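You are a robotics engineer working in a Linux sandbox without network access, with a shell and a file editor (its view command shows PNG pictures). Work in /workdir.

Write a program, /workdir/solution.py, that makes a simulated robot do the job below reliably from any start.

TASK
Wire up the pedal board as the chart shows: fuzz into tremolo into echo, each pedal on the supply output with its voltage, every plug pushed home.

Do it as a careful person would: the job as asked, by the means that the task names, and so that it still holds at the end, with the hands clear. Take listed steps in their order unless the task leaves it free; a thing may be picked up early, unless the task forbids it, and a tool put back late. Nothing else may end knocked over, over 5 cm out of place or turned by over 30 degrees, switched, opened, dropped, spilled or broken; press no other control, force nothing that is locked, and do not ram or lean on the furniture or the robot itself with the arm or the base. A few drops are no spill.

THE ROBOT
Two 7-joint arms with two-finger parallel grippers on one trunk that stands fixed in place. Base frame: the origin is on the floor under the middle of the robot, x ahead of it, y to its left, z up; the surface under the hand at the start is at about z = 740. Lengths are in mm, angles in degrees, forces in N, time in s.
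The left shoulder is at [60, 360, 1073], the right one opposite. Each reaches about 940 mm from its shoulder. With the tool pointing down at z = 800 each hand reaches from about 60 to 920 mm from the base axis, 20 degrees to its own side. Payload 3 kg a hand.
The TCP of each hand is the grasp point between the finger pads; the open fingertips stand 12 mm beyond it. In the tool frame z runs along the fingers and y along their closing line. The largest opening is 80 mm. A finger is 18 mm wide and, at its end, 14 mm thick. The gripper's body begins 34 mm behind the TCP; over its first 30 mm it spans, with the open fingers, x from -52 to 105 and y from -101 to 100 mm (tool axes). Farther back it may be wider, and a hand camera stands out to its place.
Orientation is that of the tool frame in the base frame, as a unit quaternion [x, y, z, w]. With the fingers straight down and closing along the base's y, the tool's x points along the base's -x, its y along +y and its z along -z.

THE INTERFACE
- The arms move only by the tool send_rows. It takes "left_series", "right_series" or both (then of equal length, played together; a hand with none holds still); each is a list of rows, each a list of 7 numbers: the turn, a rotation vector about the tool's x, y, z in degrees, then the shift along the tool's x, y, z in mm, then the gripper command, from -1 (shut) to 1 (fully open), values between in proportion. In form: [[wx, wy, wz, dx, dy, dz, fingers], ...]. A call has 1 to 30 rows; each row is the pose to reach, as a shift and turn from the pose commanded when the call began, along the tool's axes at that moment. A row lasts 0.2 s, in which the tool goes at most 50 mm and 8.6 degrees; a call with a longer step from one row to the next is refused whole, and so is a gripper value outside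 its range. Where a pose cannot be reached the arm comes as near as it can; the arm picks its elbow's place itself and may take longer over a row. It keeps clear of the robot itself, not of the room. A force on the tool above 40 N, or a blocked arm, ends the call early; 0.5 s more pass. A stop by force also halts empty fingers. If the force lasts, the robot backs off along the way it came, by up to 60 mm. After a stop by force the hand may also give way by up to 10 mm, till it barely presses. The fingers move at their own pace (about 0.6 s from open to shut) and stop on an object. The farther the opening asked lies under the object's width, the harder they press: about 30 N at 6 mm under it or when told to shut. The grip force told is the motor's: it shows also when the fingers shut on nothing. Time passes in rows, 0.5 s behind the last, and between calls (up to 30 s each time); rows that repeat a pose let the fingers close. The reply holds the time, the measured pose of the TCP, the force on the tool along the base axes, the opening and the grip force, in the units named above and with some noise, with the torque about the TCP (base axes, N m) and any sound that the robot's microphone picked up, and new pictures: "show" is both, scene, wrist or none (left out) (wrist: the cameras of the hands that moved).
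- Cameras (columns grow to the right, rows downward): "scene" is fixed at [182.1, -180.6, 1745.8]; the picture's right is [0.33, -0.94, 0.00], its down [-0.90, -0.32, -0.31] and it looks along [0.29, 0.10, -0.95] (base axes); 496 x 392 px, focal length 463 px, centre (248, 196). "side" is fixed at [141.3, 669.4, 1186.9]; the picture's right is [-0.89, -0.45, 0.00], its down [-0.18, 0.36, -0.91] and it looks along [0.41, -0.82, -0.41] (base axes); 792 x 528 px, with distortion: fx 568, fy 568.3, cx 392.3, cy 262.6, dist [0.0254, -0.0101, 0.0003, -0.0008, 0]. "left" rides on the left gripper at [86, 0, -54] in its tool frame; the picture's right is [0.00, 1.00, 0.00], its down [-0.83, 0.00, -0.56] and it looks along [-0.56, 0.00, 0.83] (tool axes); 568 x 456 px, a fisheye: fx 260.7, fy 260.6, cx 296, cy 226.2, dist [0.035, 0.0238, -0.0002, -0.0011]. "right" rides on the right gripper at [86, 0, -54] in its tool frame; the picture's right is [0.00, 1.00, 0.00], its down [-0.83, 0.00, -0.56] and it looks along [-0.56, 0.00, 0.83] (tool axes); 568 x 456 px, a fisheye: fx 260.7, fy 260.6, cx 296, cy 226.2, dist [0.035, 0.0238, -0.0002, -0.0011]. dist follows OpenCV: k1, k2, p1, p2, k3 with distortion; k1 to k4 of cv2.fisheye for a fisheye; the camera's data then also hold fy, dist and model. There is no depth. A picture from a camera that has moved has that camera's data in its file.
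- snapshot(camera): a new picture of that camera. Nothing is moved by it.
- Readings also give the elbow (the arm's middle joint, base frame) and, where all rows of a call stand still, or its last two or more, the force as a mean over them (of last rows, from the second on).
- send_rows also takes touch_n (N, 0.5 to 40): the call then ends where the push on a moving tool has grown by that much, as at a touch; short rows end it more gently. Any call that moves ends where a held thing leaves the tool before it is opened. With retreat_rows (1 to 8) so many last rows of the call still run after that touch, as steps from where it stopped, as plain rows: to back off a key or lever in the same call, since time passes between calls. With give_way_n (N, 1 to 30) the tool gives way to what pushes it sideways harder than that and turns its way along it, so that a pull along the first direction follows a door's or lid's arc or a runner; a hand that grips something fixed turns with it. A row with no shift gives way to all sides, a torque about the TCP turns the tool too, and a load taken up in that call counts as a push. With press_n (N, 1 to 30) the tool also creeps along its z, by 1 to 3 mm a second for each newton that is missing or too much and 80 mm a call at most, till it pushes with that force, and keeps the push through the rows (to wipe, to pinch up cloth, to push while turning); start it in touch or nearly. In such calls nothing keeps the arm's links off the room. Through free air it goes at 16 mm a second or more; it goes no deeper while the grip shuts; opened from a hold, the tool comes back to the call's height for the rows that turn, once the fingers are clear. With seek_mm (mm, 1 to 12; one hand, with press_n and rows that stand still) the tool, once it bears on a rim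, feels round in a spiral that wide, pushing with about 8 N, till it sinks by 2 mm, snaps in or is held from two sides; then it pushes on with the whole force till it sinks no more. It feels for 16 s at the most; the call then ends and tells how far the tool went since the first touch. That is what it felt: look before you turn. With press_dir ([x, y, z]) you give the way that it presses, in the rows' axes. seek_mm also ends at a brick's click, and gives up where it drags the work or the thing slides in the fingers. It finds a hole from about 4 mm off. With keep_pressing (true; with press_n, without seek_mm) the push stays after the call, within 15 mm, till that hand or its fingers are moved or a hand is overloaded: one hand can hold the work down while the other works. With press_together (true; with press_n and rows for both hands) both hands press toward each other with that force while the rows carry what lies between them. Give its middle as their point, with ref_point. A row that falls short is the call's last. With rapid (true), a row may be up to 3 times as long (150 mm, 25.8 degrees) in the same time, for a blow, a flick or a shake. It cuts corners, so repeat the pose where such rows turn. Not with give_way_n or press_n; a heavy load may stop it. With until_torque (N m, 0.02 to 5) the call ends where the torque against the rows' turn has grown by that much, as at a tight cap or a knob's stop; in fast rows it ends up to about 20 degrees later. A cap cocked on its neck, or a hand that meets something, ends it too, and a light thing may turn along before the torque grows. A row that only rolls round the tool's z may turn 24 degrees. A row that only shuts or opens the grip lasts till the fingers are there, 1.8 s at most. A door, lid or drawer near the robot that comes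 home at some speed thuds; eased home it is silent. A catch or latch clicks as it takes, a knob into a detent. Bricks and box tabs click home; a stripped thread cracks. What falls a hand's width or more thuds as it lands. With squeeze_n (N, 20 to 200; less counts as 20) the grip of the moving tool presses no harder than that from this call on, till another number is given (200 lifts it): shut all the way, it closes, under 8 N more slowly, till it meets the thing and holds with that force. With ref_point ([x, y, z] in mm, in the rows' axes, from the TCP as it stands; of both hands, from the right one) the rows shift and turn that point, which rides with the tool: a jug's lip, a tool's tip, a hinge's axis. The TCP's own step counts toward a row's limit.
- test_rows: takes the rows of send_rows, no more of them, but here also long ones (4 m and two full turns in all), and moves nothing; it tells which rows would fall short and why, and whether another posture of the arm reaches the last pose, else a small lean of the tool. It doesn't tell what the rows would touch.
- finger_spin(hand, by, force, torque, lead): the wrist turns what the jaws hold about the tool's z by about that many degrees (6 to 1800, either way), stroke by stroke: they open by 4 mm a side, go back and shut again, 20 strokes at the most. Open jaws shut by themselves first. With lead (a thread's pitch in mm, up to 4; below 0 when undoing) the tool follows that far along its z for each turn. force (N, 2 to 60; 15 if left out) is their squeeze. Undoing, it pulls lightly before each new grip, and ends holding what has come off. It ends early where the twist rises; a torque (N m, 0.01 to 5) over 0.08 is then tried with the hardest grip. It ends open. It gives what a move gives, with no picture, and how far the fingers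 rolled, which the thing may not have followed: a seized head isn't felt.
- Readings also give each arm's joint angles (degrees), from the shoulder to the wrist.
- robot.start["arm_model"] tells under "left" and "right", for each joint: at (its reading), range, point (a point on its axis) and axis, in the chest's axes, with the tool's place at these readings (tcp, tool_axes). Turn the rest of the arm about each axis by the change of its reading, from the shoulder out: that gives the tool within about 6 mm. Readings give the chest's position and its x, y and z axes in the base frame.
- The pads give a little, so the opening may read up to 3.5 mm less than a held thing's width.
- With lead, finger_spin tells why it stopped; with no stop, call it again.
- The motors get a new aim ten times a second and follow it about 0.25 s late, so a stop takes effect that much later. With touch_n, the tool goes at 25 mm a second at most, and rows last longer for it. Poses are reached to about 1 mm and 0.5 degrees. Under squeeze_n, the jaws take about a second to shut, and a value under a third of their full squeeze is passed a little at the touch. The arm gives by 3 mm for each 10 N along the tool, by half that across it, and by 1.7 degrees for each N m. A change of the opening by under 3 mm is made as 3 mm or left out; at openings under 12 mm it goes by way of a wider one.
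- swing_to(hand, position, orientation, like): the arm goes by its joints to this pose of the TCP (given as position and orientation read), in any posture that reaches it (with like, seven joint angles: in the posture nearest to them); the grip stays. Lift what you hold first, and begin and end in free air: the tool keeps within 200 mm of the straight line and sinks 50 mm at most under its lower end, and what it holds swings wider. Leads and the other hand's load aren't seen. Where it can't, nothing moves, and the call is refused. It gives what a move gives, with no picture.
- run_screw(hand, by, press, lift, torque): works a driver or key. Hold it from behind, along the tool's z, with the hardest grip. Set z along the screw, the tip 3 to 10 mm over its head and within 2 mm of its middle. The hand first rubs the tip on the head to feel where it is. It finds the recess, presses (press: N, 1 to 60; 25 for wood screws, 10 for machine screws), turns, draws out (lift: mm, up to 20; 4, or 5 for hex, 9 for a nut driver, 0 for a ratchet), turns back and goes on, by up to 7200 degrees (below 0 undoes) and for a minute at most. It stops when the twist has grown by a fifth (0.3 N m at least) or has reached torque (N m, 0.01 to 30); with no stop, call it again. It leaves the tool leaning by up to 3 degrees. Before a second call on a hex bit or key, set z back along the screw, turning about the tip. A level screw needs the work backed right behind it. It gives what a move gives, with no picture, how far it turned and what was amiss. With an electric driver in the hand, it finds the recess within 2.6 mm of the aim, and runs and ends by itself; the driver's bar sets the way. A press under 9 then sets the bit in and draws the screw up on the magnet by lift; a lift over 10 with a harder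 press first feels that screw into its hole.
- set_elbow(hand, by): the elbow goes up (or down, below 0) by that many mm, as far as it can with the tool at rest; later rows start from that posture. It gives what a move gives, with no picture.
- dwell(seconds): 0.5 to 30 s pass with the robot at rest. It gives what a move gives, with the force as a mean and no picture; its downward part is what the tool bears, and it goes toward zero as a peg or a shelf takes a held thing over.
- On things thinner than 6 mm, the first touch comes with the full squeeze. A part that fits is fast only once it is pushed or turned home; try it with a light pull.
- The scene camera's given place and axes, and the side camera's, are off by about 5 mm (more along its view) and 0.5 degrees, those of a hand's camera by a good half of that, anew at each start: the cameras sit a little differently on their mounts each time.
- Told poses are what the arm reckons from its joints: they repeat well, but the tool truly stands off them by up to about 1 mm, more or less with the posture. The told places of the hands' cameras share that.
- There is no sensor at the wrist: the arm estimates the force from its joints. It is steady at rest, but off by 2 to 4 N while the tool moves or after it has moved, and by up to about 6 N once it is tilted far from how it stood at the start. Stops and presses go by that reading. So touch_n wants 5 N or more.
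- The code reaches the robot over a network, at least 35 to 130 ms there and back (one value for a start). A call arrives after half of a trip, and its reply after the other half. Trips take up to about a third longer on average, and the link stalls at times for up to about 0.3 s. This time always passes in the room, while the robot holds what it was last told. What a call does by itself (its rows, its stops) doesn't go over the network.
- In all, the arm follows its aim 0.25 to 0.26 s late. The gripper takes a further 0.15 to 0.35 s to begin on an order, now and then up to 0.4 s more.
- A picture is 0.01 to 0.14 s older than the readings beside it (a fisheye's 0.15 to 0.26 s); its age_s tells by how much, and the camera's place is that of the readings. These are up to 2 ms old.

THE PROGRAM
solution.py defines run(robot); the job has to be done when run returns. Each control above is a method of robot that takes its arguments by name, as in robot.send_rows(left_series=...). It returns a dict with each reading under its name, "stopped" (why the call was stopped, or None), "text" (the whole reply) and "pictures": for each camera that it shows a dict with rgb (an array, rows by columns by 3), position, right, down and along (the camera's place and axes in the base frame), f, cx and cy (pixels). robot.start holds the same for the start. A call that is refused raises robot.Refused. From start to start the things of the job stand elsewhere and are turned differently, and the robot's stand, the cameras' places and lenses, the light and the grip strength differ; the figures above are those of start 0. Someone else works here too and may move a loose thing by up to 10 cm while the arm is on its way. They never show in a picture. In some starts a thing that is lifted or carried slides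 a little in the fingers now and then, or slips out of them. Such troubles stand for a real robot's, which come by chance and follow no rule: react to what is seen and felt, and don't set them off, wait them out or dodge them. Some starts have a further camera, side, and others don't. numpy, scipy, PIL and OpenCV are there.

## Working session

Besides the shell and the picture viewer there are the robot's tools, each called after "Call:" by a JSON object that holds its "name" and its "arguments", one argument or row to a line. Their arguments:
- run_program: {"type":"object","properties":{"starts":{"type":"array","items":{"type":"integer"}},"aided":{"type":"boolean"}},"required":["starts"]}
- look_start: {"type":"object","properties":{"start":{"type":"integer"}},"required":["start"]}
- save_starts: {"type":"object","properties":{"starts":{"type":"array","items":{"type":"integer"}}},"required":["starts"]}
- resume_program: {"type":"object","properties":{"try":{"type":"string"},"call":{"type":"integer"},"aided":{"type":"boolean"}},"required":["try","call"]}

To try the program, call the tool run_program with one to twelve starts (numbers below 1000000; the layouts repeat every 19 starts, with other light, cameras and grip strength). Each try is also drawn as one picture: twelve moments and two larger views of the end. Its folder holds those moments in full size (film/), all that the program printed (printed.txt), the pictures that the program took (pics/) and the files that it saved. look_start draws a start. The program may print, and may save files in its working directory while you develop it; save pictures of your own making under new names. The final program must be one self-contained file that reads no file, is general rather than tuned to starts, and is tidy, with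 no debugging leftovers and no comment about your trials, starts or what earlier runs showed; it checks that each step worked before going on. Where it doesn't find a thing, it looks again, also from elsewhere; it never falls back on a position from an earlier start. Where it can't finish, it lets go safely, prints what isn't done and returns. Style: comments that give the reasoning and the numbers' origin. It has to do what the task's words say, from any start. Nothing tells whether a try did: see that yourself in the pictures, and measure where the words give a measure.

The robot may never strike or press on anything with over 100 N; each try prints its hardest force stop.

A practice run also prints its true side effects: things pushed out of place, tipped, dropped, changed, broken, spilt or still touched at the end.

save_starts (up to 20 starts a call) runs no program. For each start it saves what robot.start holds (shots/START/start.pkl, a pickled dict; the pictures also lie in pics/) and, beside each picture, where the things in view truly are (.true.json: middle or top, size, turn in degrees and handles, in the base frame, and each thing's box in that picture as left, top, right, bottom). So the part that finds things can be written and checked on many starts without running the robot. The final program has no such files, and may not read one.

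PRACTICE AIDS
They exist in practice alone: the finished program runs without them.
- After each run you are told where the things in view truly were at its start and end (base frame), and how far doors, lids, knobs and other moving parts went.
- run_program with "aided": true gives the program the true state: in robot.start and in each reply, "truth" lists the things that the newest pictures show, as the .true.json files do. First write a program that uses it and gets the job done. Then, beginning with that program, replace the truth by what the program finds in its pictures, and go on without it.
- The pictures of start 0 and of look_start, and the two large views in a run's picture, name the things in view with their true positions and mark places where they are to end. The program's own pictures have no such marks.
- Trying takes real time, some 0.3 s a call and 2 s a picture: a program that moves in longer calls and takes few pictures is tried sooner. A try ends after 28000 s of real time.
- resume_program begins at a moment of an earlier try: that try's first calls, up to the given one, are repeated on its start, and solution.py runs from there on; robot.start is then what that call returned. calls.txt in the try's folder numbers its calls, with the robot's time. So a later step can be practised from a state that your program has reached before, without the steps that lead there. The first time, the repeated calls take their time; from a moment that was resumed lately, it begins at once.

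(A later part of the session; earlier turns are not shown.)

```bash
cd /workdir/dev; cat p1_base.py
```

```text
"""Wire up the pedal board: fuzz into tremolo into echo, each pedal on its own supply voltage."""
import contextlib
import itertools
from dataclasses import dataclass, replace

import cv2
import numpy as np
from scipy import ndimage
from scipy.optimize import least_squares
from scipy.spatial.distance import cdist
from scipy.spatial.transform import Rotation

# ---------------------------------------------------------------------------------------------
# Dimensions, in mm and degrees, measured in rectified hand-camera pictures.
# Board coordinates: a runs from the jack faces into the board, b along them to the left, and
# heights count from the table.
# ---------------------------------------------------------------------------------------------
UP = np.array([0.0, 0.0, 1.0])
TABLE_Z = 740.0                 # as given; the pictures and a touch of the fingers refine it

BOXES = {"supply": 165.0, "echo": 55.0, "fuzz": -55.0, "tremolo": -165.0}    # b of their middles
BOX_HUES = {"echo": 170.0, "fuzz": 24.0, "tremolo": 272.0}                   # teal, orange, purple
BOX_WIDTH, BOX_DEPTH, BOX_TOP = 94.0, 120.0, 66.0
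PLATE = (-3.0, 131.0, -222.0, 222.0)    # the plate under the boxes: a from, a to, b from, b to
KNOB_FRONT, KNOB_TOP = 26.0, 80.0
JACK_HEIGHT = 40.0
# Each jack by its printed label: b of its middle and the radius of its white ring.
JACKS = {
    "supply 9 V": (197.0, 7.8), "supply 12 V": (165.0, 7.8), "supply 18 V": (133.0, 7.8),
    "echo IN": (86.0, 9.3), "echo 12 V": (55.0, 7.8), "echo OUT": (24.0, 9.3),
    "fuzz IN": (-24.0, 9.3), "fuzz 9 V": (-55.0, 7.8), "fuzz OUT": (-86.0, 9.3),
    "tremolo IN": (-134.0, 9.3), "tremolo 18 V": (-165.0, 7.8), "tremolo OUT": (-196.0, 9.3),
}
HOLE_RADIUS = 3.5
SEAT = -1.0     # a of the front of a handle that is home: the ring's thickness

FINGERTIP = 12.5                # beyond the TCP
FINGER_HALF_WIDTH = 9.0
FINGER_THICKNESS = 14.0
HOVER = 102.0                   # with the TCP this high, the whole hand clears the knobs


class Trouble(Exception):
    """A step did not work out; the message says which."""


def unit(heading):
    angle = np.radians(heading)
    return np.stack([np.cos(angle), np.sin(angle), np.zeros_like(angle)], -1)


def heading_of(vector):
    return float(np.degrees(np.arctan2(vector[1], vector[0])))


def wrapped(angle):
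    return (angle + 180.0) % 360.0 - 180.0


def tool_axes(heading, lean=0.0):
    """The tool's axes as columns. The hand camera is behind the fingers and looks along
    `heading`; with a `lean` the fingers point that much forward of straight down."""
    return Rotation.from_euler("yz", [180.0 - lean, heading], degrees=True).as_matrix()


# ---------------------------------------------------------------------------------------------
# Pictures
# ---------------------------------------------------------------------------------------------
class View:
    """A hand camera's picture. `mount` corrects the told camera pose: a shift along the
    camera's own axes and a turn about them."""

    RIM = 1.03      # rad off the axis; the lens's dark rim begins a little farther out

    def __init__(self, picture, mount, hand=()):
        self.picture = picture
        self.hand = hand        # point sets of the hand's parts that are in the picture too
        self.rgb = picture["rgb"]
        told = np.array([picture["right"], picture["down"], picture["along"]], float)
        self.position = np.asarray(picture["position"], float) + mount[:3] @ told
        self.axes = Rotation.from_rotvec(mount[3:], degrees=True).as_matrix() @ told

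    def pixels(self, points):
        """Columns and rows of points in the base frame, by OpenCV's fisheye model."""
        picture = self.picture
        local = (np.asarray(points, float) - self.position) @ self.axes.T
        off_axis = np.hypot(local[..., 0], local[..., 1]) + 1e-9
        angle = np.arctan2(off_axis, local[..., 2])
        scale = angle * np.polyval([*picture["dist"][::-1], 1.0], angle ** 2) / off_axis
        return np.stack([picture["cx"] + picture["f"] * scale * local[..., 0],
                         picture["cy"] + picture["fy"] * scale * local[..., 1]], -1)

    def sample(self, points, image):
        """The values of `image`, which has the picture's size, at a 2-D array of points."""
        where = self.pixels(points).astype(np.float32)
        return cv2.remap(image, where[..., 0], where[..., 1], cv2.INTER_LINEAR)

    def open_pixels(self, solids):
        """1 where the picture shows neither the lens's rim, the hand nor one of the `solids`."""
        picture = self.picture
        mask = np.zeros(self.rgb.shape[:2], np.uint8)
        rim = picture["f"] * self.RIM * np.polyval([*picture["dist"][::-1], 1.0], self.RIM ** 2)
        cv2.circle(mask, (round(picture["cx"]), round(picture["cy"])), round(rim), 1, -1)
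        for parts, margin in ((self.hand, 14), (solids, 3)):
            for points in parts:
                outline = cv2.convexHull(self.pixels(points).round().astype(np.int32))
                cv2.fillConvexPoly(mask, outline, 0)
                cv2.polylines(mask, [outline], True, 0, margin)
        return mask.astype(np.float32)

    def hues(self):
        return cv2.cvtColor(self.rgb.astype(np.float32) / 255.0, cv2.COLOR_RGB2HSV)

    def whiteness(self):
        """The weakest colour channel: high on the rings, low on all four boxes."""
        return self.rgb.min(axis=2).astype(np.float32)


# ---------------------------------------------------------------------------------------------
# The board
# ---------------------------------------------------------------------------------------------
@dataclass
class Board:
    origin: np.ndarray      # on the table, under the middle of the row of jack faces
    heading: float          # the way that plugs go in

    def point(self, a, b, height=0.0):
        a, b, height = (np.asarray(v, float)[..., None] for v in (a, b, height))
        return self.origin + a * unit(self.heading) + b * unit(self.heading + 90.0) + height * UP

    def coordinates(self, points):
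        offset = np.asarray(points, float) - self.origin
        return offset @ unit(self.heading), offset @ unit(self.heading + 90.0), offset[..., 2]

    def jack(self, name):
        return self.point(0.0, JACKS[name][0], JACK_HEIGHT)


def board_by_colour(views):
    """The board to within some 20 mm, from the teal, orange and purple boxes in their order.
    The chart has the same colours. But it stands higher, so views from different places
    disagree about where it is."""
    cell = 5.0
    x, y = np.meshgrid(np.arange(250.0, 1000.0, cell), np.arange(-650.0, 650.0, cell), indexing="ij")
    halfway_up = np.stack([x, y, np.full_like(x, TABLE_Z + 43.0)], -1)
    covers = {}
    for name, box_hue in BOX_HUES.items():
        # The table's wood has nearly the orange's hue, but half its saturation.
        least, spread = (0.68, 12.0) if name == "fuzz" else (0.3, 25.0)
        seen = []
        for view in views:
            hue, saturation, value = np.moveaxis(view.hues(), 2, 0)
            mask = (abs(wrapped(hue - box_hue)) < spread) & (saturation > least) & (value > 0.1)
            seen.append(view.sample(halfway_up, mask.astype(np.float32)))
        covers[name] = ndimage.uniform_filter(np.median(seen, axis=0), (BOX_DEPTH / cell + 4, BOX_WIDTH / cell))
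    best, board = 0.0, None
    for heading in np.arange(-45.0, 45.1, 1.5):
        score = sum(ndimage.shift(cover, -BOXES[name] * unit(heading + 90.0)[:2] / cell, order=1)
                    for name, cover in covers.items())
        cell_at = np.unravel_index(score.argmax(), score.shape)
        if score[cell_at] > best:
            middle = np.array([x[cell_at], y[cell_at], TABLE_Z])
            best, board = score[cell_at], Board(middle - BOX_DEPTH / 2 * unit(heading), heading)
    return board if best > 1.2 else None    # of 3 for three boxes that are colour all over


def board_by_rings(view, rough):
    """The board to within 2 mm: the pose near `rough` that puts most white rings where seen.
    A jack with a plug in it simply adds nothing."""
    white = cv2.GaussianBlur(view.whiteness(), (0, 0), 0.7)
    turn = np.radians(np.arange(0, 360, 60))
    jack_b, radius = np.array(list(JACKS.values())).T[:, :, None]
    # Per jack: six points on the ring, six just outside it and its middle.
    radii = np.concatenate([np.tile((radius + HOLE_RADIUS) / 2, 6), np.tile(radius + 3.0, 6), 0 * radius], 1)
    turn = np.r_[turn, turn, 0.0]
    shifts = np.array([[x, y, 0.0] for x in np.arange(-36, 37, 2.0) for y in np.arange(-36, 37, 2.0)])
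    best, board = 0.0, rough
    for heading in rough.heading + np.arange(-8.0, 8.1, 0.75):
        pattern = Board(rough.origin, heading).point(0.0, jack_b + radii * np.cos(turn),
                                                     JACK_HEIGHT + radii * np.sin(turn))
        seen = view.sample(shifts[:, None] + pattern.reshape(-1, 3), white).reshape(len(shifts), 12, 13)
        ring = np.sort(seen[..., :6], axis=2)[..., :3].mean(2)
        contrast = ring - np.maximum(seen[..., 6:12].mean(2), seen[..., 12])
        score = np.clip(contrast, 0, None).sum(1)
        if score.max() > best:
            best, board = score.max(), Board(rough.origin + shifts[score.argmax()], heading)
    return board


def find_rings(view, board, reach):
    """The pixels of all free jacks that are seen within `reach` mm of where `board` has them."""
    per_mm, half = 3.0, 11.0
    white = view.whiteness()
    span = np.arange(-round(half * per_mm), round(half * per_mm) + 1) / per_mm
    distance = np.hypot(span[:, None], span)
    span = np.arange(-round((half + reach) * per_mm), round((half + reach) * per_mm) + 1) / per_mm
    found = {}
    for name, (b, radius) in JACKS.items():
        face = board.point(0.0, b + span[None, :], JACK_HEIGHT + span[:, None])
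        size = np.linalg.norm(view.pixels(board.point(0.0, b + np.array([1, 0]), JACK_HEIGHT + np.array([0, 1])))
                              - view.pixels(board.jack(name)), axis=1).min()
        if size < 0.55:     # px per mm: any smaller and the hole blurs away
            continue
        ring = ((distance > HOLE_RADIUS) & (distance < radius)).astype(np.float32)
        ring = cv2.GaussianBlur(ring, (0, 0), 0.8 * per_mm / size)
        match = cv2.matchTemplate(view.sample(face, white), ring, cv2.TM_CCOEFF_NORMED)
        row, column = np.unravel_index(match.argmax(), match.shape)
        if match[row, column] < 0.88 or not (0 < row < len(match) - 1 and 0 < column < len(match) - 1):
            continue
        height = (row + peak_offset(match[row - 1:row + 2, column]) - len(match) // 2) / per_mm
        along = (column + peak_offset(match[row, column - 1:column + 2]) - len(match) // 2) / per_mm
        found[name] = view.pixels(board.point(0.0, b + along, JACK_HEIGHT + height))
    return found


def peak_offset(three):
    """Where a parabola through three values peaks, from the middle one."""
    return 0.5 * (three[0] - three[2]) / min(three[0] - 2 * three[1] + three[2], -1e-9)


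def fit_board(pictures, board, mount, calibrate=False):
    """The board's pose that best explains the rings in the pictures, and with `calibrate` the
    camera's mount too. Gives both, and for each picture the jacks that were seen in it."""
    def unpack(values):
        return Board(values[:3], values[3]), (values[4:] if calibrate else mount)

    def misses(values):
        trial, trial_mount = unpack(values)
        views = [View(picture, trial_mount) for picture in pictures]
        parts = [(view.pixels([trial.jack(name) for name in seen]) - list(seen.values())).ravel()
                 for view, seen in zip(views, rings) if seen]
        if not calibrate:       # the board stays on the table, and one ring alone can't turn it
            return np.concatenate([*parts, (values[2:] - first[2:]) * [10.0, 0.1]])
        # A ring is seen to about 0.3 px; the mount is told to about 3 mm and 0.3 degrees.
        return np.concatenate([*parts, trial_mount * np.repeat([0.1, 1.0], 3),
                               np.full(4, 0.7 * (values[2] - TABLE_Z))])

    first = values = np.r_[board.origin, board.heading, mount if calibrate else []]
    for reach in (9.0, 3.0):
        board, mount = unpack(values)
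        rings = [find_rings(View(picture, mount), board, reach) for picture in pictures]
        if not any(rings):
            break
        values = least_squares(misses, values, loss="soft_l1", f_scale=0.4).x
    return *unpack(values), [set(seen) for seen in rings]


class Table(Board):
    """The table's front left corner and the heading that leads inward from its front edge."""

    def margin(self, points):
        """How far points are from those two edges. The other two are far from the leads."""
        a, b, _ = self.coordinates(points)
        return np.minimum(a, -b)


def find_table(views, board):
    """An edge of the table is the line across which the pictures darken most, all along it."""
    pictures = [(view, np.log(view.rgb[..., 1] + np.float32(10.0)), view.open_pixels([])) for view in views]

    def edge(inward, distances, along):
        points = Board(board.origin, inward).point(-distances[:, None], along)
        total, count = 0.0, 10.0
        for view, green, free in pictures:
            seen = ndimage.minimum_filter1d(view.sample(points, free), 25, axis=0) > 0.99
            # Cords are darker than the wood on both sides: closing wipes them out.
            wood = ndimage.grey_closing(view.sample(points, green), (15, 1))
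            fall = np.clip(-ndimage.gaussian_filter1d(wood, 2.0, axis=0, order=1), -0.05, 0.05)
            total, count = total + (fall * seen).sum(1), count + seen.sum(1)
        score = total / count
        return score.max(), distances[score.argmax()], inward

    _, front, heading = max(edge(inward, np.arange(120.0, 480.0), np.arange(-300.0, 301.0, 10.0))
                            for inward in board.heading + np.arange(-20.0, 20.1, 0.5))
    _, left, _ = edge(heading - 90.0, np.arange(PLATE[3] + 20.0, 600.0), np.arange(30.0 - front, 0.0, 5.0))
    return Table(Board(board.origin, heading).point(-front, left), heading)


# ---------------------------------------------------------------------------------------------
# The arms
# ---------------------------------------------------------------------------------------------
class Arm:
    """One arm. Its poses are a TCP position, a heading and a lean (see `tool_axes`)."""

    def __init__(self, robot, readings, side):
        self.robot, self.readings, self.side = robot, readings, side
        self.sign = 1.0 if side == "left" else -1.0
        self.model = robot.start["arm_model"][side]
        self.chest = np.array(robot.start["chest position"], float)
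        self.shoulder = self.chest + self.model["point"][0]
        self.opening = 80.0         # as last asked for
        self.snaps = 0              # heard so far: a plug snaps as it goes home,
        self.popped = False         # and pops as it comes out
        self.mount = np.zeros(6)    # see View
        self.table_z = TABLE_Z        # as this arm measures it: the two differ by about 1 mm

    def reading(self, name):
        return np.array(self.readings[f"{self.side}_{name}"], float)

    @property
    def position(self):
        return self.reading("position")

    @property
    def axes(self):
        return Rotation.from_quat(self.reading("orientation")).as_matrix()

    @property
    def heading(self):
        """Counted on from zero the way the wrist has turned, so it may pass 180 degrees."""
        by_wrist = heading_of(self.position - self.shoulder) + self.sign * self.reading("joint angles")[6]
        return by_wrist + wrapped(heading_of(self.axes[:, 1]) - 90.0 - by_wrist)

    @property
    def lean(self):
        fingers = self.axes[:, 2]
        return float(np.degrees(np.arctan2(fingers @ unit(self.heading), -fingers[2])))

    def wrist_heading(self, position, heading):
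        """Of the headings a full turn apart, the one nearest the middle of the wrist's range."""
        middle = heading_of(position - self.shoulder) + self.sign * np.mean(self.model["range"][6])
        return middle + wrapped(heading - middle)

    def kinematics(self, angles):
        """The TCP, the tool's axes and the Jacobian (per radian) at these joint angles."""
        model = self.model
        turns = Rotation.from_rotvec(np.array(model["axis"]) * (angles - model["at"])[:, None],
                                     degrees=True).as_matrix()
        turned, shift, points, axes = np.eye(3), self.chest, [], []
        for turn, point, axis in zip(turns, model["point"], model["axis"]):
            points.append(turned @ point + shift)
            axes.append(turned @ axis)
            turned = turned @ turn
            shift = points[-1] - turned @ point
        tcp = turned @ model["tcp"] + shift
        jacobian = np.hstack([np.cross(axes, tcp - points), axes]).T
        return tcp, turned @ np.array(model["tool_axes"]).T, jacobian

    def posture(self, position, heading, lean):
        """Joint angles for the pose with the elbow as high as the joints' ranges let it be,
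        or None. The elbow keeps 45 degrees of bend, as a straight arm feels forces poorly."""
        low, high = (np.array(self.model["range"]) + [6.0, -6.0]).T
        low[3] = 45.0
        bearing = heading_of(position - self.shoulder)
        wrist = self.sign * (self.wrist_heading(position, heading) - bearing)
        angles = np.clip([-self.sign * bearing, 25.0, 0.0, 120.0, 0.0, 35.0, wrist], low, high)
        axes, weights = tool_axes(heading, lean), np.repeat([0.003, 1.0], 3)
        for _ in range(40):
            tcp, tool, jacobian = self.kinematics(angles)
            miss = np.r_[position - tcp, Rotation.from_matrix(axes @ tool.T).as_rotvec()] * weights
            if np.linalg.norm(miss) < 0.002:
                return angles
            jacobian = jacobian * weights[:, None]
            free = np.array([1.0, 1.0, 0.2, 1.0, 1.0, 1.0, 1.0])
            for _ in range(2):      # the second time without the joints that are at their ends
                reduced = jacobian * free
                step = free * np.degrees(reduced.T @ np.linalg.solve(reduced @ reduced.T + 1e-4 * np.eye(6), miss))
                free = free * ~((angles <= low) & (step < 0) | (angles >= high) & (step > 0))
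            angles = np.clip(angles + step * min(1.0, 20.0 / max(abs(step).max(), 1e-9)), low, high)
        return None

    def call(self, control, **arguments):
        try:
            reply = getattr(self.robot, control)(**arguments)
        except self.robot.Refused as refusal:
            raise Trouble(f"{control} was refused: {refusal}") from refusal
        self.readings.update(reply)
        self.snaps += "snap" in str(reply.get("heard"))
        self.popped |= "pop" in str(reply.get("heard"))
        return reply

    def rows(self, poses, **options):
        """Play poses (position, axes), one a row."""
        position, axes = self.position, self.axes
        fingers = self.opening / 40.0 - 1.0
        series = [[*Rotation.from_matrix(axes.T @ turn).as_rotvec(degrees=True).tolist(),
                   *(axes.T @ (point - position)).tolist(), fingers] for point, turn in poses]
        return self.call("send_rows", **{f"{self.side}_series": series}, **options)

    def roughly_reaches(self, positions, headings, slack=0.0):
        """A quick test for many low poses. It is on the safe side of what `posture` finds for an
        upright hand, and with a `slack` of 1 on the other side, for any lean used here."""
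        x, y = (positions - self.shoulder)[..., :2].T
        wrist = wrapped(headings - np.degrees(np.arctan2(y, x)) - self.sign * np.mean(self.model["range"][6]))
        return (abs(np.hypot(x, y) - 542.0) < 222.0 + 130.0 * slack) & (abs(wrist) < 145.0 + 20.0 * slack)

    def reaches(self, position, heading, lean):
        """Whether the hand can get to the pose from above, without the elbow far to one side."""
        if not self.roughly_reaches(position, heading, slack=1.0):
            return False
        for z in {position[2], max(position[2], self.table_z + HOVER)}:
            angles = self.posture(np.r_[position[:2], z], heading, lean)
            if angles is None or abs(angles[2]) > 35.0:
                return False
        return True

    def move(self, position=None, heading=None, lean=None, pace=40.0, rest=0, **options):
        """Go straight to a pose at `pace` mm a row, then stand for `rest` rows. A `heading`
        is taken as it is, so that it also sets which way round the wrist turns."""
        start = np.r_[self.position, self.heading, self.lean]
        goal = np.r_[start[:3] if position is None else position,
                     start[3] if heading is None else heading, start[4] if lean is None else lean]
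        turn_pace = np.clip(pace / 5.0, 2.0, 7.5)
        count = int(max(1, np.ceil(np.linalg.norm((goal - start)[:3]) / pace),
                        np.ceil(np.linalg.norm((goal - start)[3:]) / turn_pace)))
        steps = np.linspace(start, goal, count + 1)
        # The way bends round the shoulder, so as to come no nearer to it than its ends are.
        outward = steps[:, :2] - self.shoulder[:2]
        radii = np.linalg.norm(outward, axis=1, keepdims=True)
        steps[:, :2] += outward * np.clip(min(radii[0], radii[-1], 340.0) / radii - 1.0, 0.0, 0.2)
        poses = [(step[:3], tool_axes(*step[3:])) for step in steps[1:]]
        show = options.pop("show", None)
        while len(poses) > 22:      # a call then turns less than half a turn
            reply = self.rows(poses[:20], **options)
            if reply["stopped"]:
                return reply
            poses = poses[20:]
        return self.rows(poses + poses[-1:] * rest, **options, **({"show": show} if show else {}))

    def go(self, position, heading=None, lean=None, **options):
        """A move that has to arrive."""
        axes = tool_axes(self.heading if heading is None else heading, self.lean if lean is None else lean)
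        reply = self.move(position, heading, lean, **options)
        if (np.linalg.norm(self.position - position) > 4.0
                or Rotation.from_matrix(axes.T @ self.axes).magnitude() > np.radians(3.0)):
            raise Trouble(f"the {self.side} hand did not arrive: {reply['stopped'] or 'out of reach'}")
        return reply

    def guard(self):
        """A move with a plug stops if a cord is caught, before that can drag the board along."""
        return {"touch_n": 8.0} if self.holding() else {}

    def rise(self, height=HOVER):
        if self.position[2] < self.table_z + height - 3.0:
            if self.move(np.r_[self.position[:2], self.table_z + height], pace=25.0, **self.guard())["stopped"]:
                raise Trouble(f"the {self.side} hand is held back")

    def travel(self, position, heading, lean=0.0, **options):
        """Go to a pose above everything, by a way above everything."""
        heading = self.wrist_heading(position, heading)
        self.rise()
        options.update(self.guard())
        try:
            return self.go(position, heading, lean, **options)
        except Trouble:
            dbg('    no arrival', self.side, self.position - position, round(self.heading - heading), self.reading("joint angles"), self.posture(position, heading, lean))
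            if self.holding():
                raise
            self.swing(position, heading, lean)
            return self.go(position, heading, lean, **options)

    def swing(self, position, heading, lean):
        """Take the upright posture above a place. The hand may sink by 50 mm on the way."""
        self.rise(190.0)
        position = np.r_[position[:2], max(position[2], self.table_z + 190.0)]
        wanted = self.posture(position, heading, lean)
        if wanted is not None:
            with contextlib.suppress(Trouble):
                self.call("swing_to", hand=self.side, position=position.tolist(), like=wanted.tolist(),
                          orientation=Rotation.from_matrix(tool_axes(heading, lean)).as_quat().tolist())
        dbg('      swung', self.reading("joint angles"))

    def raise_elbow(self):
        """The arm lets its elbow drift sideways from move to move, which costs the wrist range."""
        wanted = self.posture(self.position, self.heading, self.lean)
        if wanted is not None and abs(self.reading("joint angles")[2] - wanted[2]) > 30.0:
            self.swing(self.position, self.heading, self.lean)

    def park(self):
        """Out to this arm's own side, where the other one has the table to itself."""
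        self.rise(180.0)
        self.move(np.array([380.0, self.sign * 620.0, self.table_z + 310.0]), 0.0, 0.0)
        self.raise_elbow()

    def fingers(self, opening, rows=4, **options):
        """Open to that width, or shut for 0; the rows give the fingers their second."""
        self.opening = opening
        return self.rows([(self.position, self.axes)] * rows, **options)

    def holding(self):
        return self.opening == 0.0 and self.reading("opening") > 2.0

    def look(self, position, heading, lean=0.0):
        """Travel to a pose and take a picture. A picture is up to 0.26 s older than the camera
        pose told with it, hence the rest."""
        reply = self.travel(position, heading, lean, pace=22.0 if self.holding() else 40.0, rest=3, show="wrist")
        if self.side not in reply["pictures"]:
            reply = self.call("snapshot", camera=self.side)
        hand = [lattice(*part, step=10.0) @ self.axes.T + self.position
                for part in hand_parts(self.reading("opening"))[:5]]
        return View(reply["pictures"][self.side], self.mount, hand)
```

```bash
cd /workdir/dev; cat p2_see.py
```

```text
# ---------------------------------------------------------------------------------------------
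# The leads
# ---------------------------------------------------------------------------------------------
@dataclass(frozen=True)
class Kind:
    """A kind of lead. Places along a plug count forward from its shoulder, the front of the
    handle, which bears on the jack once the plug is home."""
    name: str
    layer: int          # of the Scene
    radius: float       # of the handle
    handle: float       # its length
    pin: float          # its length
    cord_radius: float
    cord_lengths: tuple     # the shortest and the longest


RED, BLACK, METAL, BARE, HIDDEN = range(5)      # the layers of a Scene
PATCH = Kind("patch", RED, radius=6.5, handle=28.0, pin=30.0, cord_radius=2.5, cord_lengths=(424.0, 432.0))
POWER = Kind("power", BLACK, radius=5.0, handle=26.0, pin=9.5, cord_radius=1.5, cord_lengths=(420.0, 468.0))
PLUG_TAIL = 38.0        # from the shoulder back to where the cord begins, in both kinds
PIN_RADIUS = 3.2


@dataclass(eq=False)
class Plug:
    kind: Kind
    shoulder: np.ndarray
    heading: float
    score: float = 1.0

    def point(self, along, across=0.0):
        along, across = (np.asarray(v, float)[..., None] for v in (along, across))
        return self.shoulder + along * unit(self.heading) + across * unit(self.heading + 90.0)

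    def distance(self, other):
        return float(np.linalg.norm((self.shoulder - other.shoulder)[:2]))

    def covers(self, points, margin, tail=PLUG_TAIL):
        """Which points lie within `margin` of the plug, seen from above."""
        offset = points - self.shoulder
        along, across = offset @ unit(self.heading), abs(offset @ unit(self.heading + 90.0))
        radius = np.where(along > margin, PIN_RADIUS, self.kind.radius)
        return (along > -tail - margin) & (along < self.kind.pin + margin) & (across < radius + margin)


def lattice(*spans, step):
    """Points that fill a box, given by its (from, to) along each axis."""
    lines = [np.linspace(low, high, int(np.ceil(abs(high - low) / most)) + 1)
             for (low, high), most in zip(spans, np.broadcast_to(step, len(spans)))]
    return np.stack(np.meshgrid(*lines, indexing="ij"), -1).reshape(-1, len(spans))


def hand_parts(opening):
    """The hand as boxes in the tool frame; the first five are what its own camera sees of it."""
    half = opening / 2.0
    parts = []
    for side in (1.0, -1.0):
        parts.append(((-9.0, 9.0), (side * half, side * (half + FINGER_THICKNESS)), (-8.0, FINGERTIP)))
        parts.append(((-10.0, 10.0), (side * (half + 5.0), side * (half + 29.0)), (-35.0, -8.0)))
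    return parts + [((-22.0, 22.0), (-100.0, 100.0), (-90.0, -34.0)),      # body
                    ((-52.0, -22.0), (-20.0, 20.0), (-90.0, -44.0)),       # block on its front
                    ((60.0, 112.0), (-25.0, 25.0), (-90.0, -44.0))]        # camera


def board_parts(plugged):
    """The board and the plugs in it as boxes in board coordinates."""
    parts = [(PLATE[:2], (b, b + PLATE[3] / 2), (8.0, 20.0)) for b in np.linspace(*PLATE[2:], 5)[:4]]
    parts += [((0.0, BOX_DEPTH), (b - BOX_WIDTH / 2, b + BOX_WIDTH / 2), (20.0, BOX_TOP)) for b in BOXES.values()]
    parts += [((KNOB_FRONT, 60.0), (BOXES[name] - 40.0, BOXES[name] + 40.0), (BOX_TOP, KNOB_TOP)) for name in BOX_HUES]
    return parts + [((-PLUG_TAIL, 0.0), (JACKS[name][0] - 6.5, JACKS[name][0] + 6.5),
                     (JACK_HEIGHT - 6.5, JACK_HEIGHT + 6.5)) for name in plugged]


class Scene:
    """A map of the table top in cells of 1 mm, put together from hand-camera pictures. Its
    layers tell, from 0 to 1, how far a cell shows red lead, black lead, metal, bare wood, or
    nothing because it is hidden."""

    CORNER, SHAPE = np.array([0.0, -1000.0]), (1100, 1800)
    HEIGHT = 5.5        # above the table, where the axes of lying plugs are

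    def __init__(self):
        self.layers = np.zeros((*self.SHAPE, 5), np.float32)
        self.layers[..., HIDDEN] = 1.0
        self.detail = np.zeros(self.SHAPE, np.float32)      # px per mm of the picture used

    def add(self, view, board, plugged, table):
        """Take over the cells that this picture shows in more detail than the earlier ones."""
        level = board.origin[2] + self.HEIGHT
        above = view.position[2] - level
        middle = (view.position[:2] - self.CORNER).astype(int)
        window = tuple(slice(max(0, at - int(2 * above)), min(size, at + int(2 * above)))
                       for at, size in zip(middle, self.SHAPE))
        x, y = np.mgrid[window] + self.CORNER[:, None, None]
        points = np.stack([x, y, np.full_like(x, level)], -1)
        distance = np.linalg.norm(points - view.position, axis=2)
        detail = view.picture["f"] * above / distance ** 2
        solids = [board.point(*lattice(*part, step=30.0).T) for part in board_parts(plugged)]
        visible = (view.sample(points, view.open_pixels(solids)) > 0.99) & (detail > 0.4)
        visible &= table.margin(points) > 2.0
        if visible.sum() < 1000:
            return
        layers = classify(view.sample(points, view.rgb.astype(np.float32)) + 1.0, visible, detail)
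        # A cell beside something that hides others yields to a picture with a clear view.
        margin = cv2.distanceTransform(visible.astype(np.uint8), cv2.DIST_L2, 3)
        detail = visible * detail * np.clip(0.3 + margin / 30.0, 0.0, 1.0)
        better = detail > self.detail[window]
        self.layers[window][better] = layers[better]
        self.detail[window][better] = detail[better]

    def at(self, points):
        """All layers at the points, along a new last axis."""
        cells = np.clip(np.asarray(points)[..., :2] - self.CORNER, 0.0, np.array(self.SHAPE) - 1.001)
        row, column = np.moveaxis(cells.astype(int), -1, 0)
        down, right = np.moveaxis(cells % 1.0, -1, 0)[..., None].astype(np.float32)
        return sum(self.layers[row + i, column + j] * abs(1 - i - down) * abs(1 - j - right)
                   for i in (0, 1) for j in (0, 1))

    def plug_scores(self, kind, poses):
        """How much each pose (x, y, heading) looks like a plug: about 1 at best."""
        r, length = kind.radius, kind.handle
        regions = [((2.0 - length, -1.5), (0.0, r - 3.0)),                  # the handle's core
                   ((2.0 - length, -1.5), (r - 2.0, r - 1.0)),              # its edges
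                   ((2.0 - length, -1.5), (r + 1.5, r + 3.0)),              # beside it
                   ((1.5, 5.0), (3.5, r)),                                  # before the shoulder
                   ((2.0, kind.pin - 2.0), (0.0, 1.5)),                     # the pin
                   ((kind.pin + 2.0, kind.pin + 9.0), (0.0, 2.0)),          # beyond the tip
                   ((-PLUG_TAIL - 4.0, -length), (0.0, 1.0)),               # strain relief and cord
                   ((-PLUG_TAIL - 2.0, -length - 5.0), (r - 0.5, r + 1.0))]     # beside those
        turn = np.radians(poses[:, 2:])
        means = []
        for region in regions:
            along, across = lattice(*region, step=2.0).T
            along, across = np.r_[along, along], np.r_[across, -across]
            seen = self.at(np.stack([poses[:, :1] + along * np.cos(turn) - across * np.sin(turn),
                                     poses[:, 1:2] + along * np.sin(turn) + across * np.cos(turn)], -1))
            means.append(seen.mean(1))
        core, edges, beside, before, pin, beyond, tail, beside_tail = means
        own, other = kind.layer, RED + BLACK - kind.layer
        # A cord of the other colour may lie over a plug, so that counts as half a match.
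        filled = [part[:, own] + 0.5 * part[:, other] * np.minimum(1.0, 1.5 * core[:, own]) for part in (core, edges)]
        return (0.5 * filled[0] + 0.9 * filled[1] + 0.25 * pin[:, METAL] + 0.25 * tail[:, own]
                - 0.35 * beside[:, own] - 0.2 * before[:, own] - 0.25 * pin[:, own] - 0.15 * beyond[:, own]
                - 0.2 * beside_tail[:, own] - 0.3 * (1.0 - beside[:, [RED, BLACK, BARE]].sum(1)).clip(0.0) - 0.8)

    def plugs(self, kind, table_z, least=0.45):
        """All plugs of a kind that lie in view, the surest first."""
        thick = cv2.GaussianBlur(self.layers[..., kind.layer], (0, 0), 0.6 * kind.radius)
        cells = np.argwhere((thick > 0.68) & (thick >= ndimage.maximum_filter(thick, 3) - 0.03))
        cells = np.unique(cells // 2, axis=0) * 2.0 + 0.5 + self.CORNER
        if not len(cells):
            return []
        headings = np.arange(0.0, 360.0, 10.0)
        shoulders = cells[:, None] + kind.handle / 2 * unit(headings)[:, :2]
        poses = np.column_stack([shoulders.reshape(-1, 2), np.tile(headings, len(cells))])
        middles = np.repeat(cells, len(headings), axis=0)
        scores = self.plug_scores(kind, poses)
        found = []
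        while scores.max() > least - 0.2:
            pose = poses[scores.argmax()]
            scores[np.linalg.norm(middles - middles[scores.argmax()], axis=1) < 1.5 * kind.radius] = -1.0
            for size in (1.0, 1.0, 0.5, 0.5, 0.25):
                # Shifts of the handle's middle and turns about it.
                trials = size * lattice((-1.0, 1.0), (-1.0, 1.0), (-1.0, 1.0), step=1.0) * [1.0, 1.0, 3.0] + pose
                trials[:, :2] += kind.handle / 2 * (unit(trials[:, 2]) - unit(pose[2]))[:, :2]
                tried = self.plug_scores(kind, trials)
                pose = trials[tried.argmax()]
            plug = Plug(kind, np.r_[pose[:2], table_z + kind.radius], wrapped(pose[2]), float(tried.max()))
            if plug.score > least:
                found.append(plug)
        found.sort(key=lambda plug: -plug.score)
        apart = []
        for plug in found:
            body = plug.point(np.linspace(4.0 - kind.handle, -4.0, 5))
            if all(cdist(body, other.point(np.linspace(-kind.handle, 0.0, 14))).min() > 1.2 * kind.radius
                   for other in apart):
                apart.append(plug)
        return apart

    def trace(self, plug, reach):
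        """Follow a plug's cord in steps of 4 mm, along all ways that it may take at crossings and
        through hidden places. A cord's bend changes only slowly, so a turn onto another cord is
        costly. Yields each length with the ways' ends, headings and costs, the cheapest first."""
        kind, step, keep = plug.kind, 4.0, 2500
        changes = np.array([-6.0, -2.5, -1.0, 0.0, 1.0, 2.5, 6.0])      # of the bend, in degrees a step
        points, headings = plug.point([-PLUG_TAIL])[:, :2], np.array([plug.heading + 180.0])
        bends, costs = np.zeros(1), np.zeros(1)
        for length in np.arange(step, reach, step):
            parents, change = np.repeat(np.arange(len(costs)), len(changes)), np.tile(changes, len(costs))
            bends = np.clip(bends[parents] + change, -25.0, 25.0)
            headings = headings[parents] + bends
            points = points[parents] + step * unit(headings)[:, :2]
            seen = self.at(points)
            covered = seen[:, [RED + BLACK - kind.layer, METAL, HIDDEN]].max(1)
            costs = (costs[parents] + (change / 4.0) ** 2 + (bends / 25.0) ** 2
                     + 2.0 * (1.0 - np.maximum(np.minimum(1.3 * seen[:, kind.layer], 1.0), 0.85 * covered)))
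            # Only the cheapest way to each place, heading and bend goes on. Hidden ground gets
            # coarser bins, or the many ways through it would crowd out the rest.
            coarse = np.where(seen[:, HIDDEN:] > 0.5, 3.0, 1.0)
            bins = np.floor(np.column_stack([points / 2.0, headings % 360.0 / 5.0, bends / 3.0]) / coarse) * coarse
            order = costs.argsort()
            order = order[np.sort(np.unique(bins[order] @ [1e8, 1e4, 1e2, 1.0], return_index=True)[1])][:keep]
            points, headings, bends, costs = points[order], headings[order], bends[order], costs[order]
            yield length, points, headings, costs

    def follow(self, plug, ends):
        """For each plug in `ends`, the cost of the best way to it that has a cord's length."""
        best = np.full(len(ends), np.inf)
        for length, points, headings, costs in self.trace(plug, plug.kind.cord_lengths[1] + 40.0):
            wrong_length = ((length - np.clip(length, *plug.kind.cord_lengths)) / 8.0) ** 2
            for index, end in enumerate(ends):
                miss = np.linalg.norm(points - end.point(-PLUG_TAIL)[:2], axis=1)
                arrival = np.maximum(miss - 2.5, 0.0) + (wrapped(headings - end.heading) / 15.0) ** 2
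                best[index] = min(best[index], (costs + arrival).min() + wrong_length)
        return best


def disc(diameter):
    return cv2.getStructuringElement(cv2.MORPH_ELLIPSE, (diameter, diameter))


def classify(rgb, visible, detail):
    """The layers of a Scene from a rectified picture. Colours count relative to the wood around
    them, which takes out the light and the camera's colour cast."""
    brightness = rgb.sum(2)
    near = visible & (detail > 0.5 * detail[visible].max())
    low, high = np.percentile(brightness[near], [55.0, 90.0])       # the table is lighter than the floor
    typical = np.median(rgb[near & (brightness >= low) & (brightness <= high)], axis=0)
    smooth = cv2.GaussianBlur(rgb, (0, 0), 1.0)
    no_cord = smooth[..., 1] > 0.88 * cv2.morphologyEx(smooth[..., 1], cv2.MORPH_CLOSE, disc(11))
    wood = typical
    for span in (41, 13):       # first the light's slow changes, then the shadows
        red, green, blue = np.moveaxis(smooth / wood, 2, 0)
        woody = (visible & no_cord & (green > 0.45) & (abs(red / green - 1.02) < 0.12)
                 & (abs(blue / green - 0.95) < 0.17)).astype(np.float32)
        weight, total = (cv2.blur(cv2.blur(image, (span, span)), (span, span))
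                         for image in (woody, rgb * woody[..., None]))
        wood = (total + 0.03 * wood) / (weight[..., None] + 0.03)
    red, green, blue = np.moveaxis(rgb / wood, 2, 0)
    # Against the wood, red lead shows as (1.0, 0.4, 0.4), black as (0.3, 0.3, 0.4) with grey
    # highlights, a pin as (0.7, 0.8, 1.0) and a shadow as (0.8, 0.8, 0.8).
    reds = np.clip(((red - green) / np.maximum(red, 0.6) - 0.12) / 0.33, 0.0, 1.0)
    greys = np.clip(((blue - red) / np.maximum(red, 0.4) - 0.05) / 0.2, 0.0, 1.0)
    blacks = np.clip((0.72 + 0.12 * greys - red) / 0.27, 0.0, 1.0)
    layers = np.stack([reds, blacks * (1.0 - reds), greys * np.clip((red - 0.4) / 0.2, 0.0, 1.0)], -1)
    # What stays off the wood's colour over more than 30 mm is no lead, but floor or furniture.
    foreign = (((layers.max(2) > 0.3) | (green < 0.6)) & visible).astype(np.uint8)
    foreign = cv2.morphologyEx(foreign, cv2.MORPH_OPEN, disc(31))
    table = (visible & (foreign == 0))[..., None]
    return np.concatenate([layers * table, (1.0 - layers.max(2, keepdims=True)) * table, ~visible[..., None]], 2)


def plug_in_jack(view, board, jack, kind):
    """The plug that sticks in a jack, as seen from above, and its gap to home; None if there is
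    none. The gap is taken between the back of its handle and the jack's ring in the same
    picture, so that errors of the board's pose drop out."""
    step, (middle, ring_radius) = 0.25, JACKS[jack]

    def strip(image, a, across):
        return view.sample(board.point(a[:, None], middle + across, JACK_HEIGHT), image)

    # From above, the ring is a thin white line on both sides of the plug; the label comes after it.
    a, beside = np.arange(-9.0, 15.0, step), np.linspace(kind.radius + 0.7, ring_radius, 5)
    white = strip(view.whiteness(), a, np.r_[-beside, beside]).mean(1)
    peaks = white[12:-12] - np.maximum(white[:-24], white[24:])
    first = np.argmax(peaks > 0.3 * peaks.max())
    face = a[12 + first + peaks[first:first + 10].argmax()]

    along, across = np.arange(-PLUG_TAIL - 5.0, -14.0, step), np.arange(-8.0, 8.1, step)
    radius = np.interp(along, [-PLUG_TAIL + 1.4, -PLUG_TAIL + 1.5, -kind.handle - 0.1, -kind.handle],
                       [kind.cord_radius, 2.8, 3.8, kind.radius])
    outline = cv2.GaussianBlur((abs(across) < radius[:, None]).astype(np.float32), (0, 0), 1.5)
    a, b = face + np.arange(along[0] - kind.pin + 1.0, along[-1] + 2.0, step), np.arange(-13.0, 13.1, step)
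    green = strip(view.rgb[..., 1].astype(np.float32), a, b)        # both kinds are dark in green
    darkness = np.clip((0.8 - green / np.percentile(green, 75.0)) / 0.3, 0.0, 1.0).astype(np.float32)
    match = cv2.matchTemplate(darkness, outline, cv2.TM_CCOEFF_NORMED)
    row, column = np.unravel_index(match.argmax(), match.shape)
    if match[row, column] < 0.7:
        return None
    shoulder = a[row] - along[0]
    plug = Plug(kind, board.point(shoulder, middle + b[column] - across[0], JACK_HEIGHT), board.heading, match[row, column])
    return plug, face - 2.0 - shoulder
```

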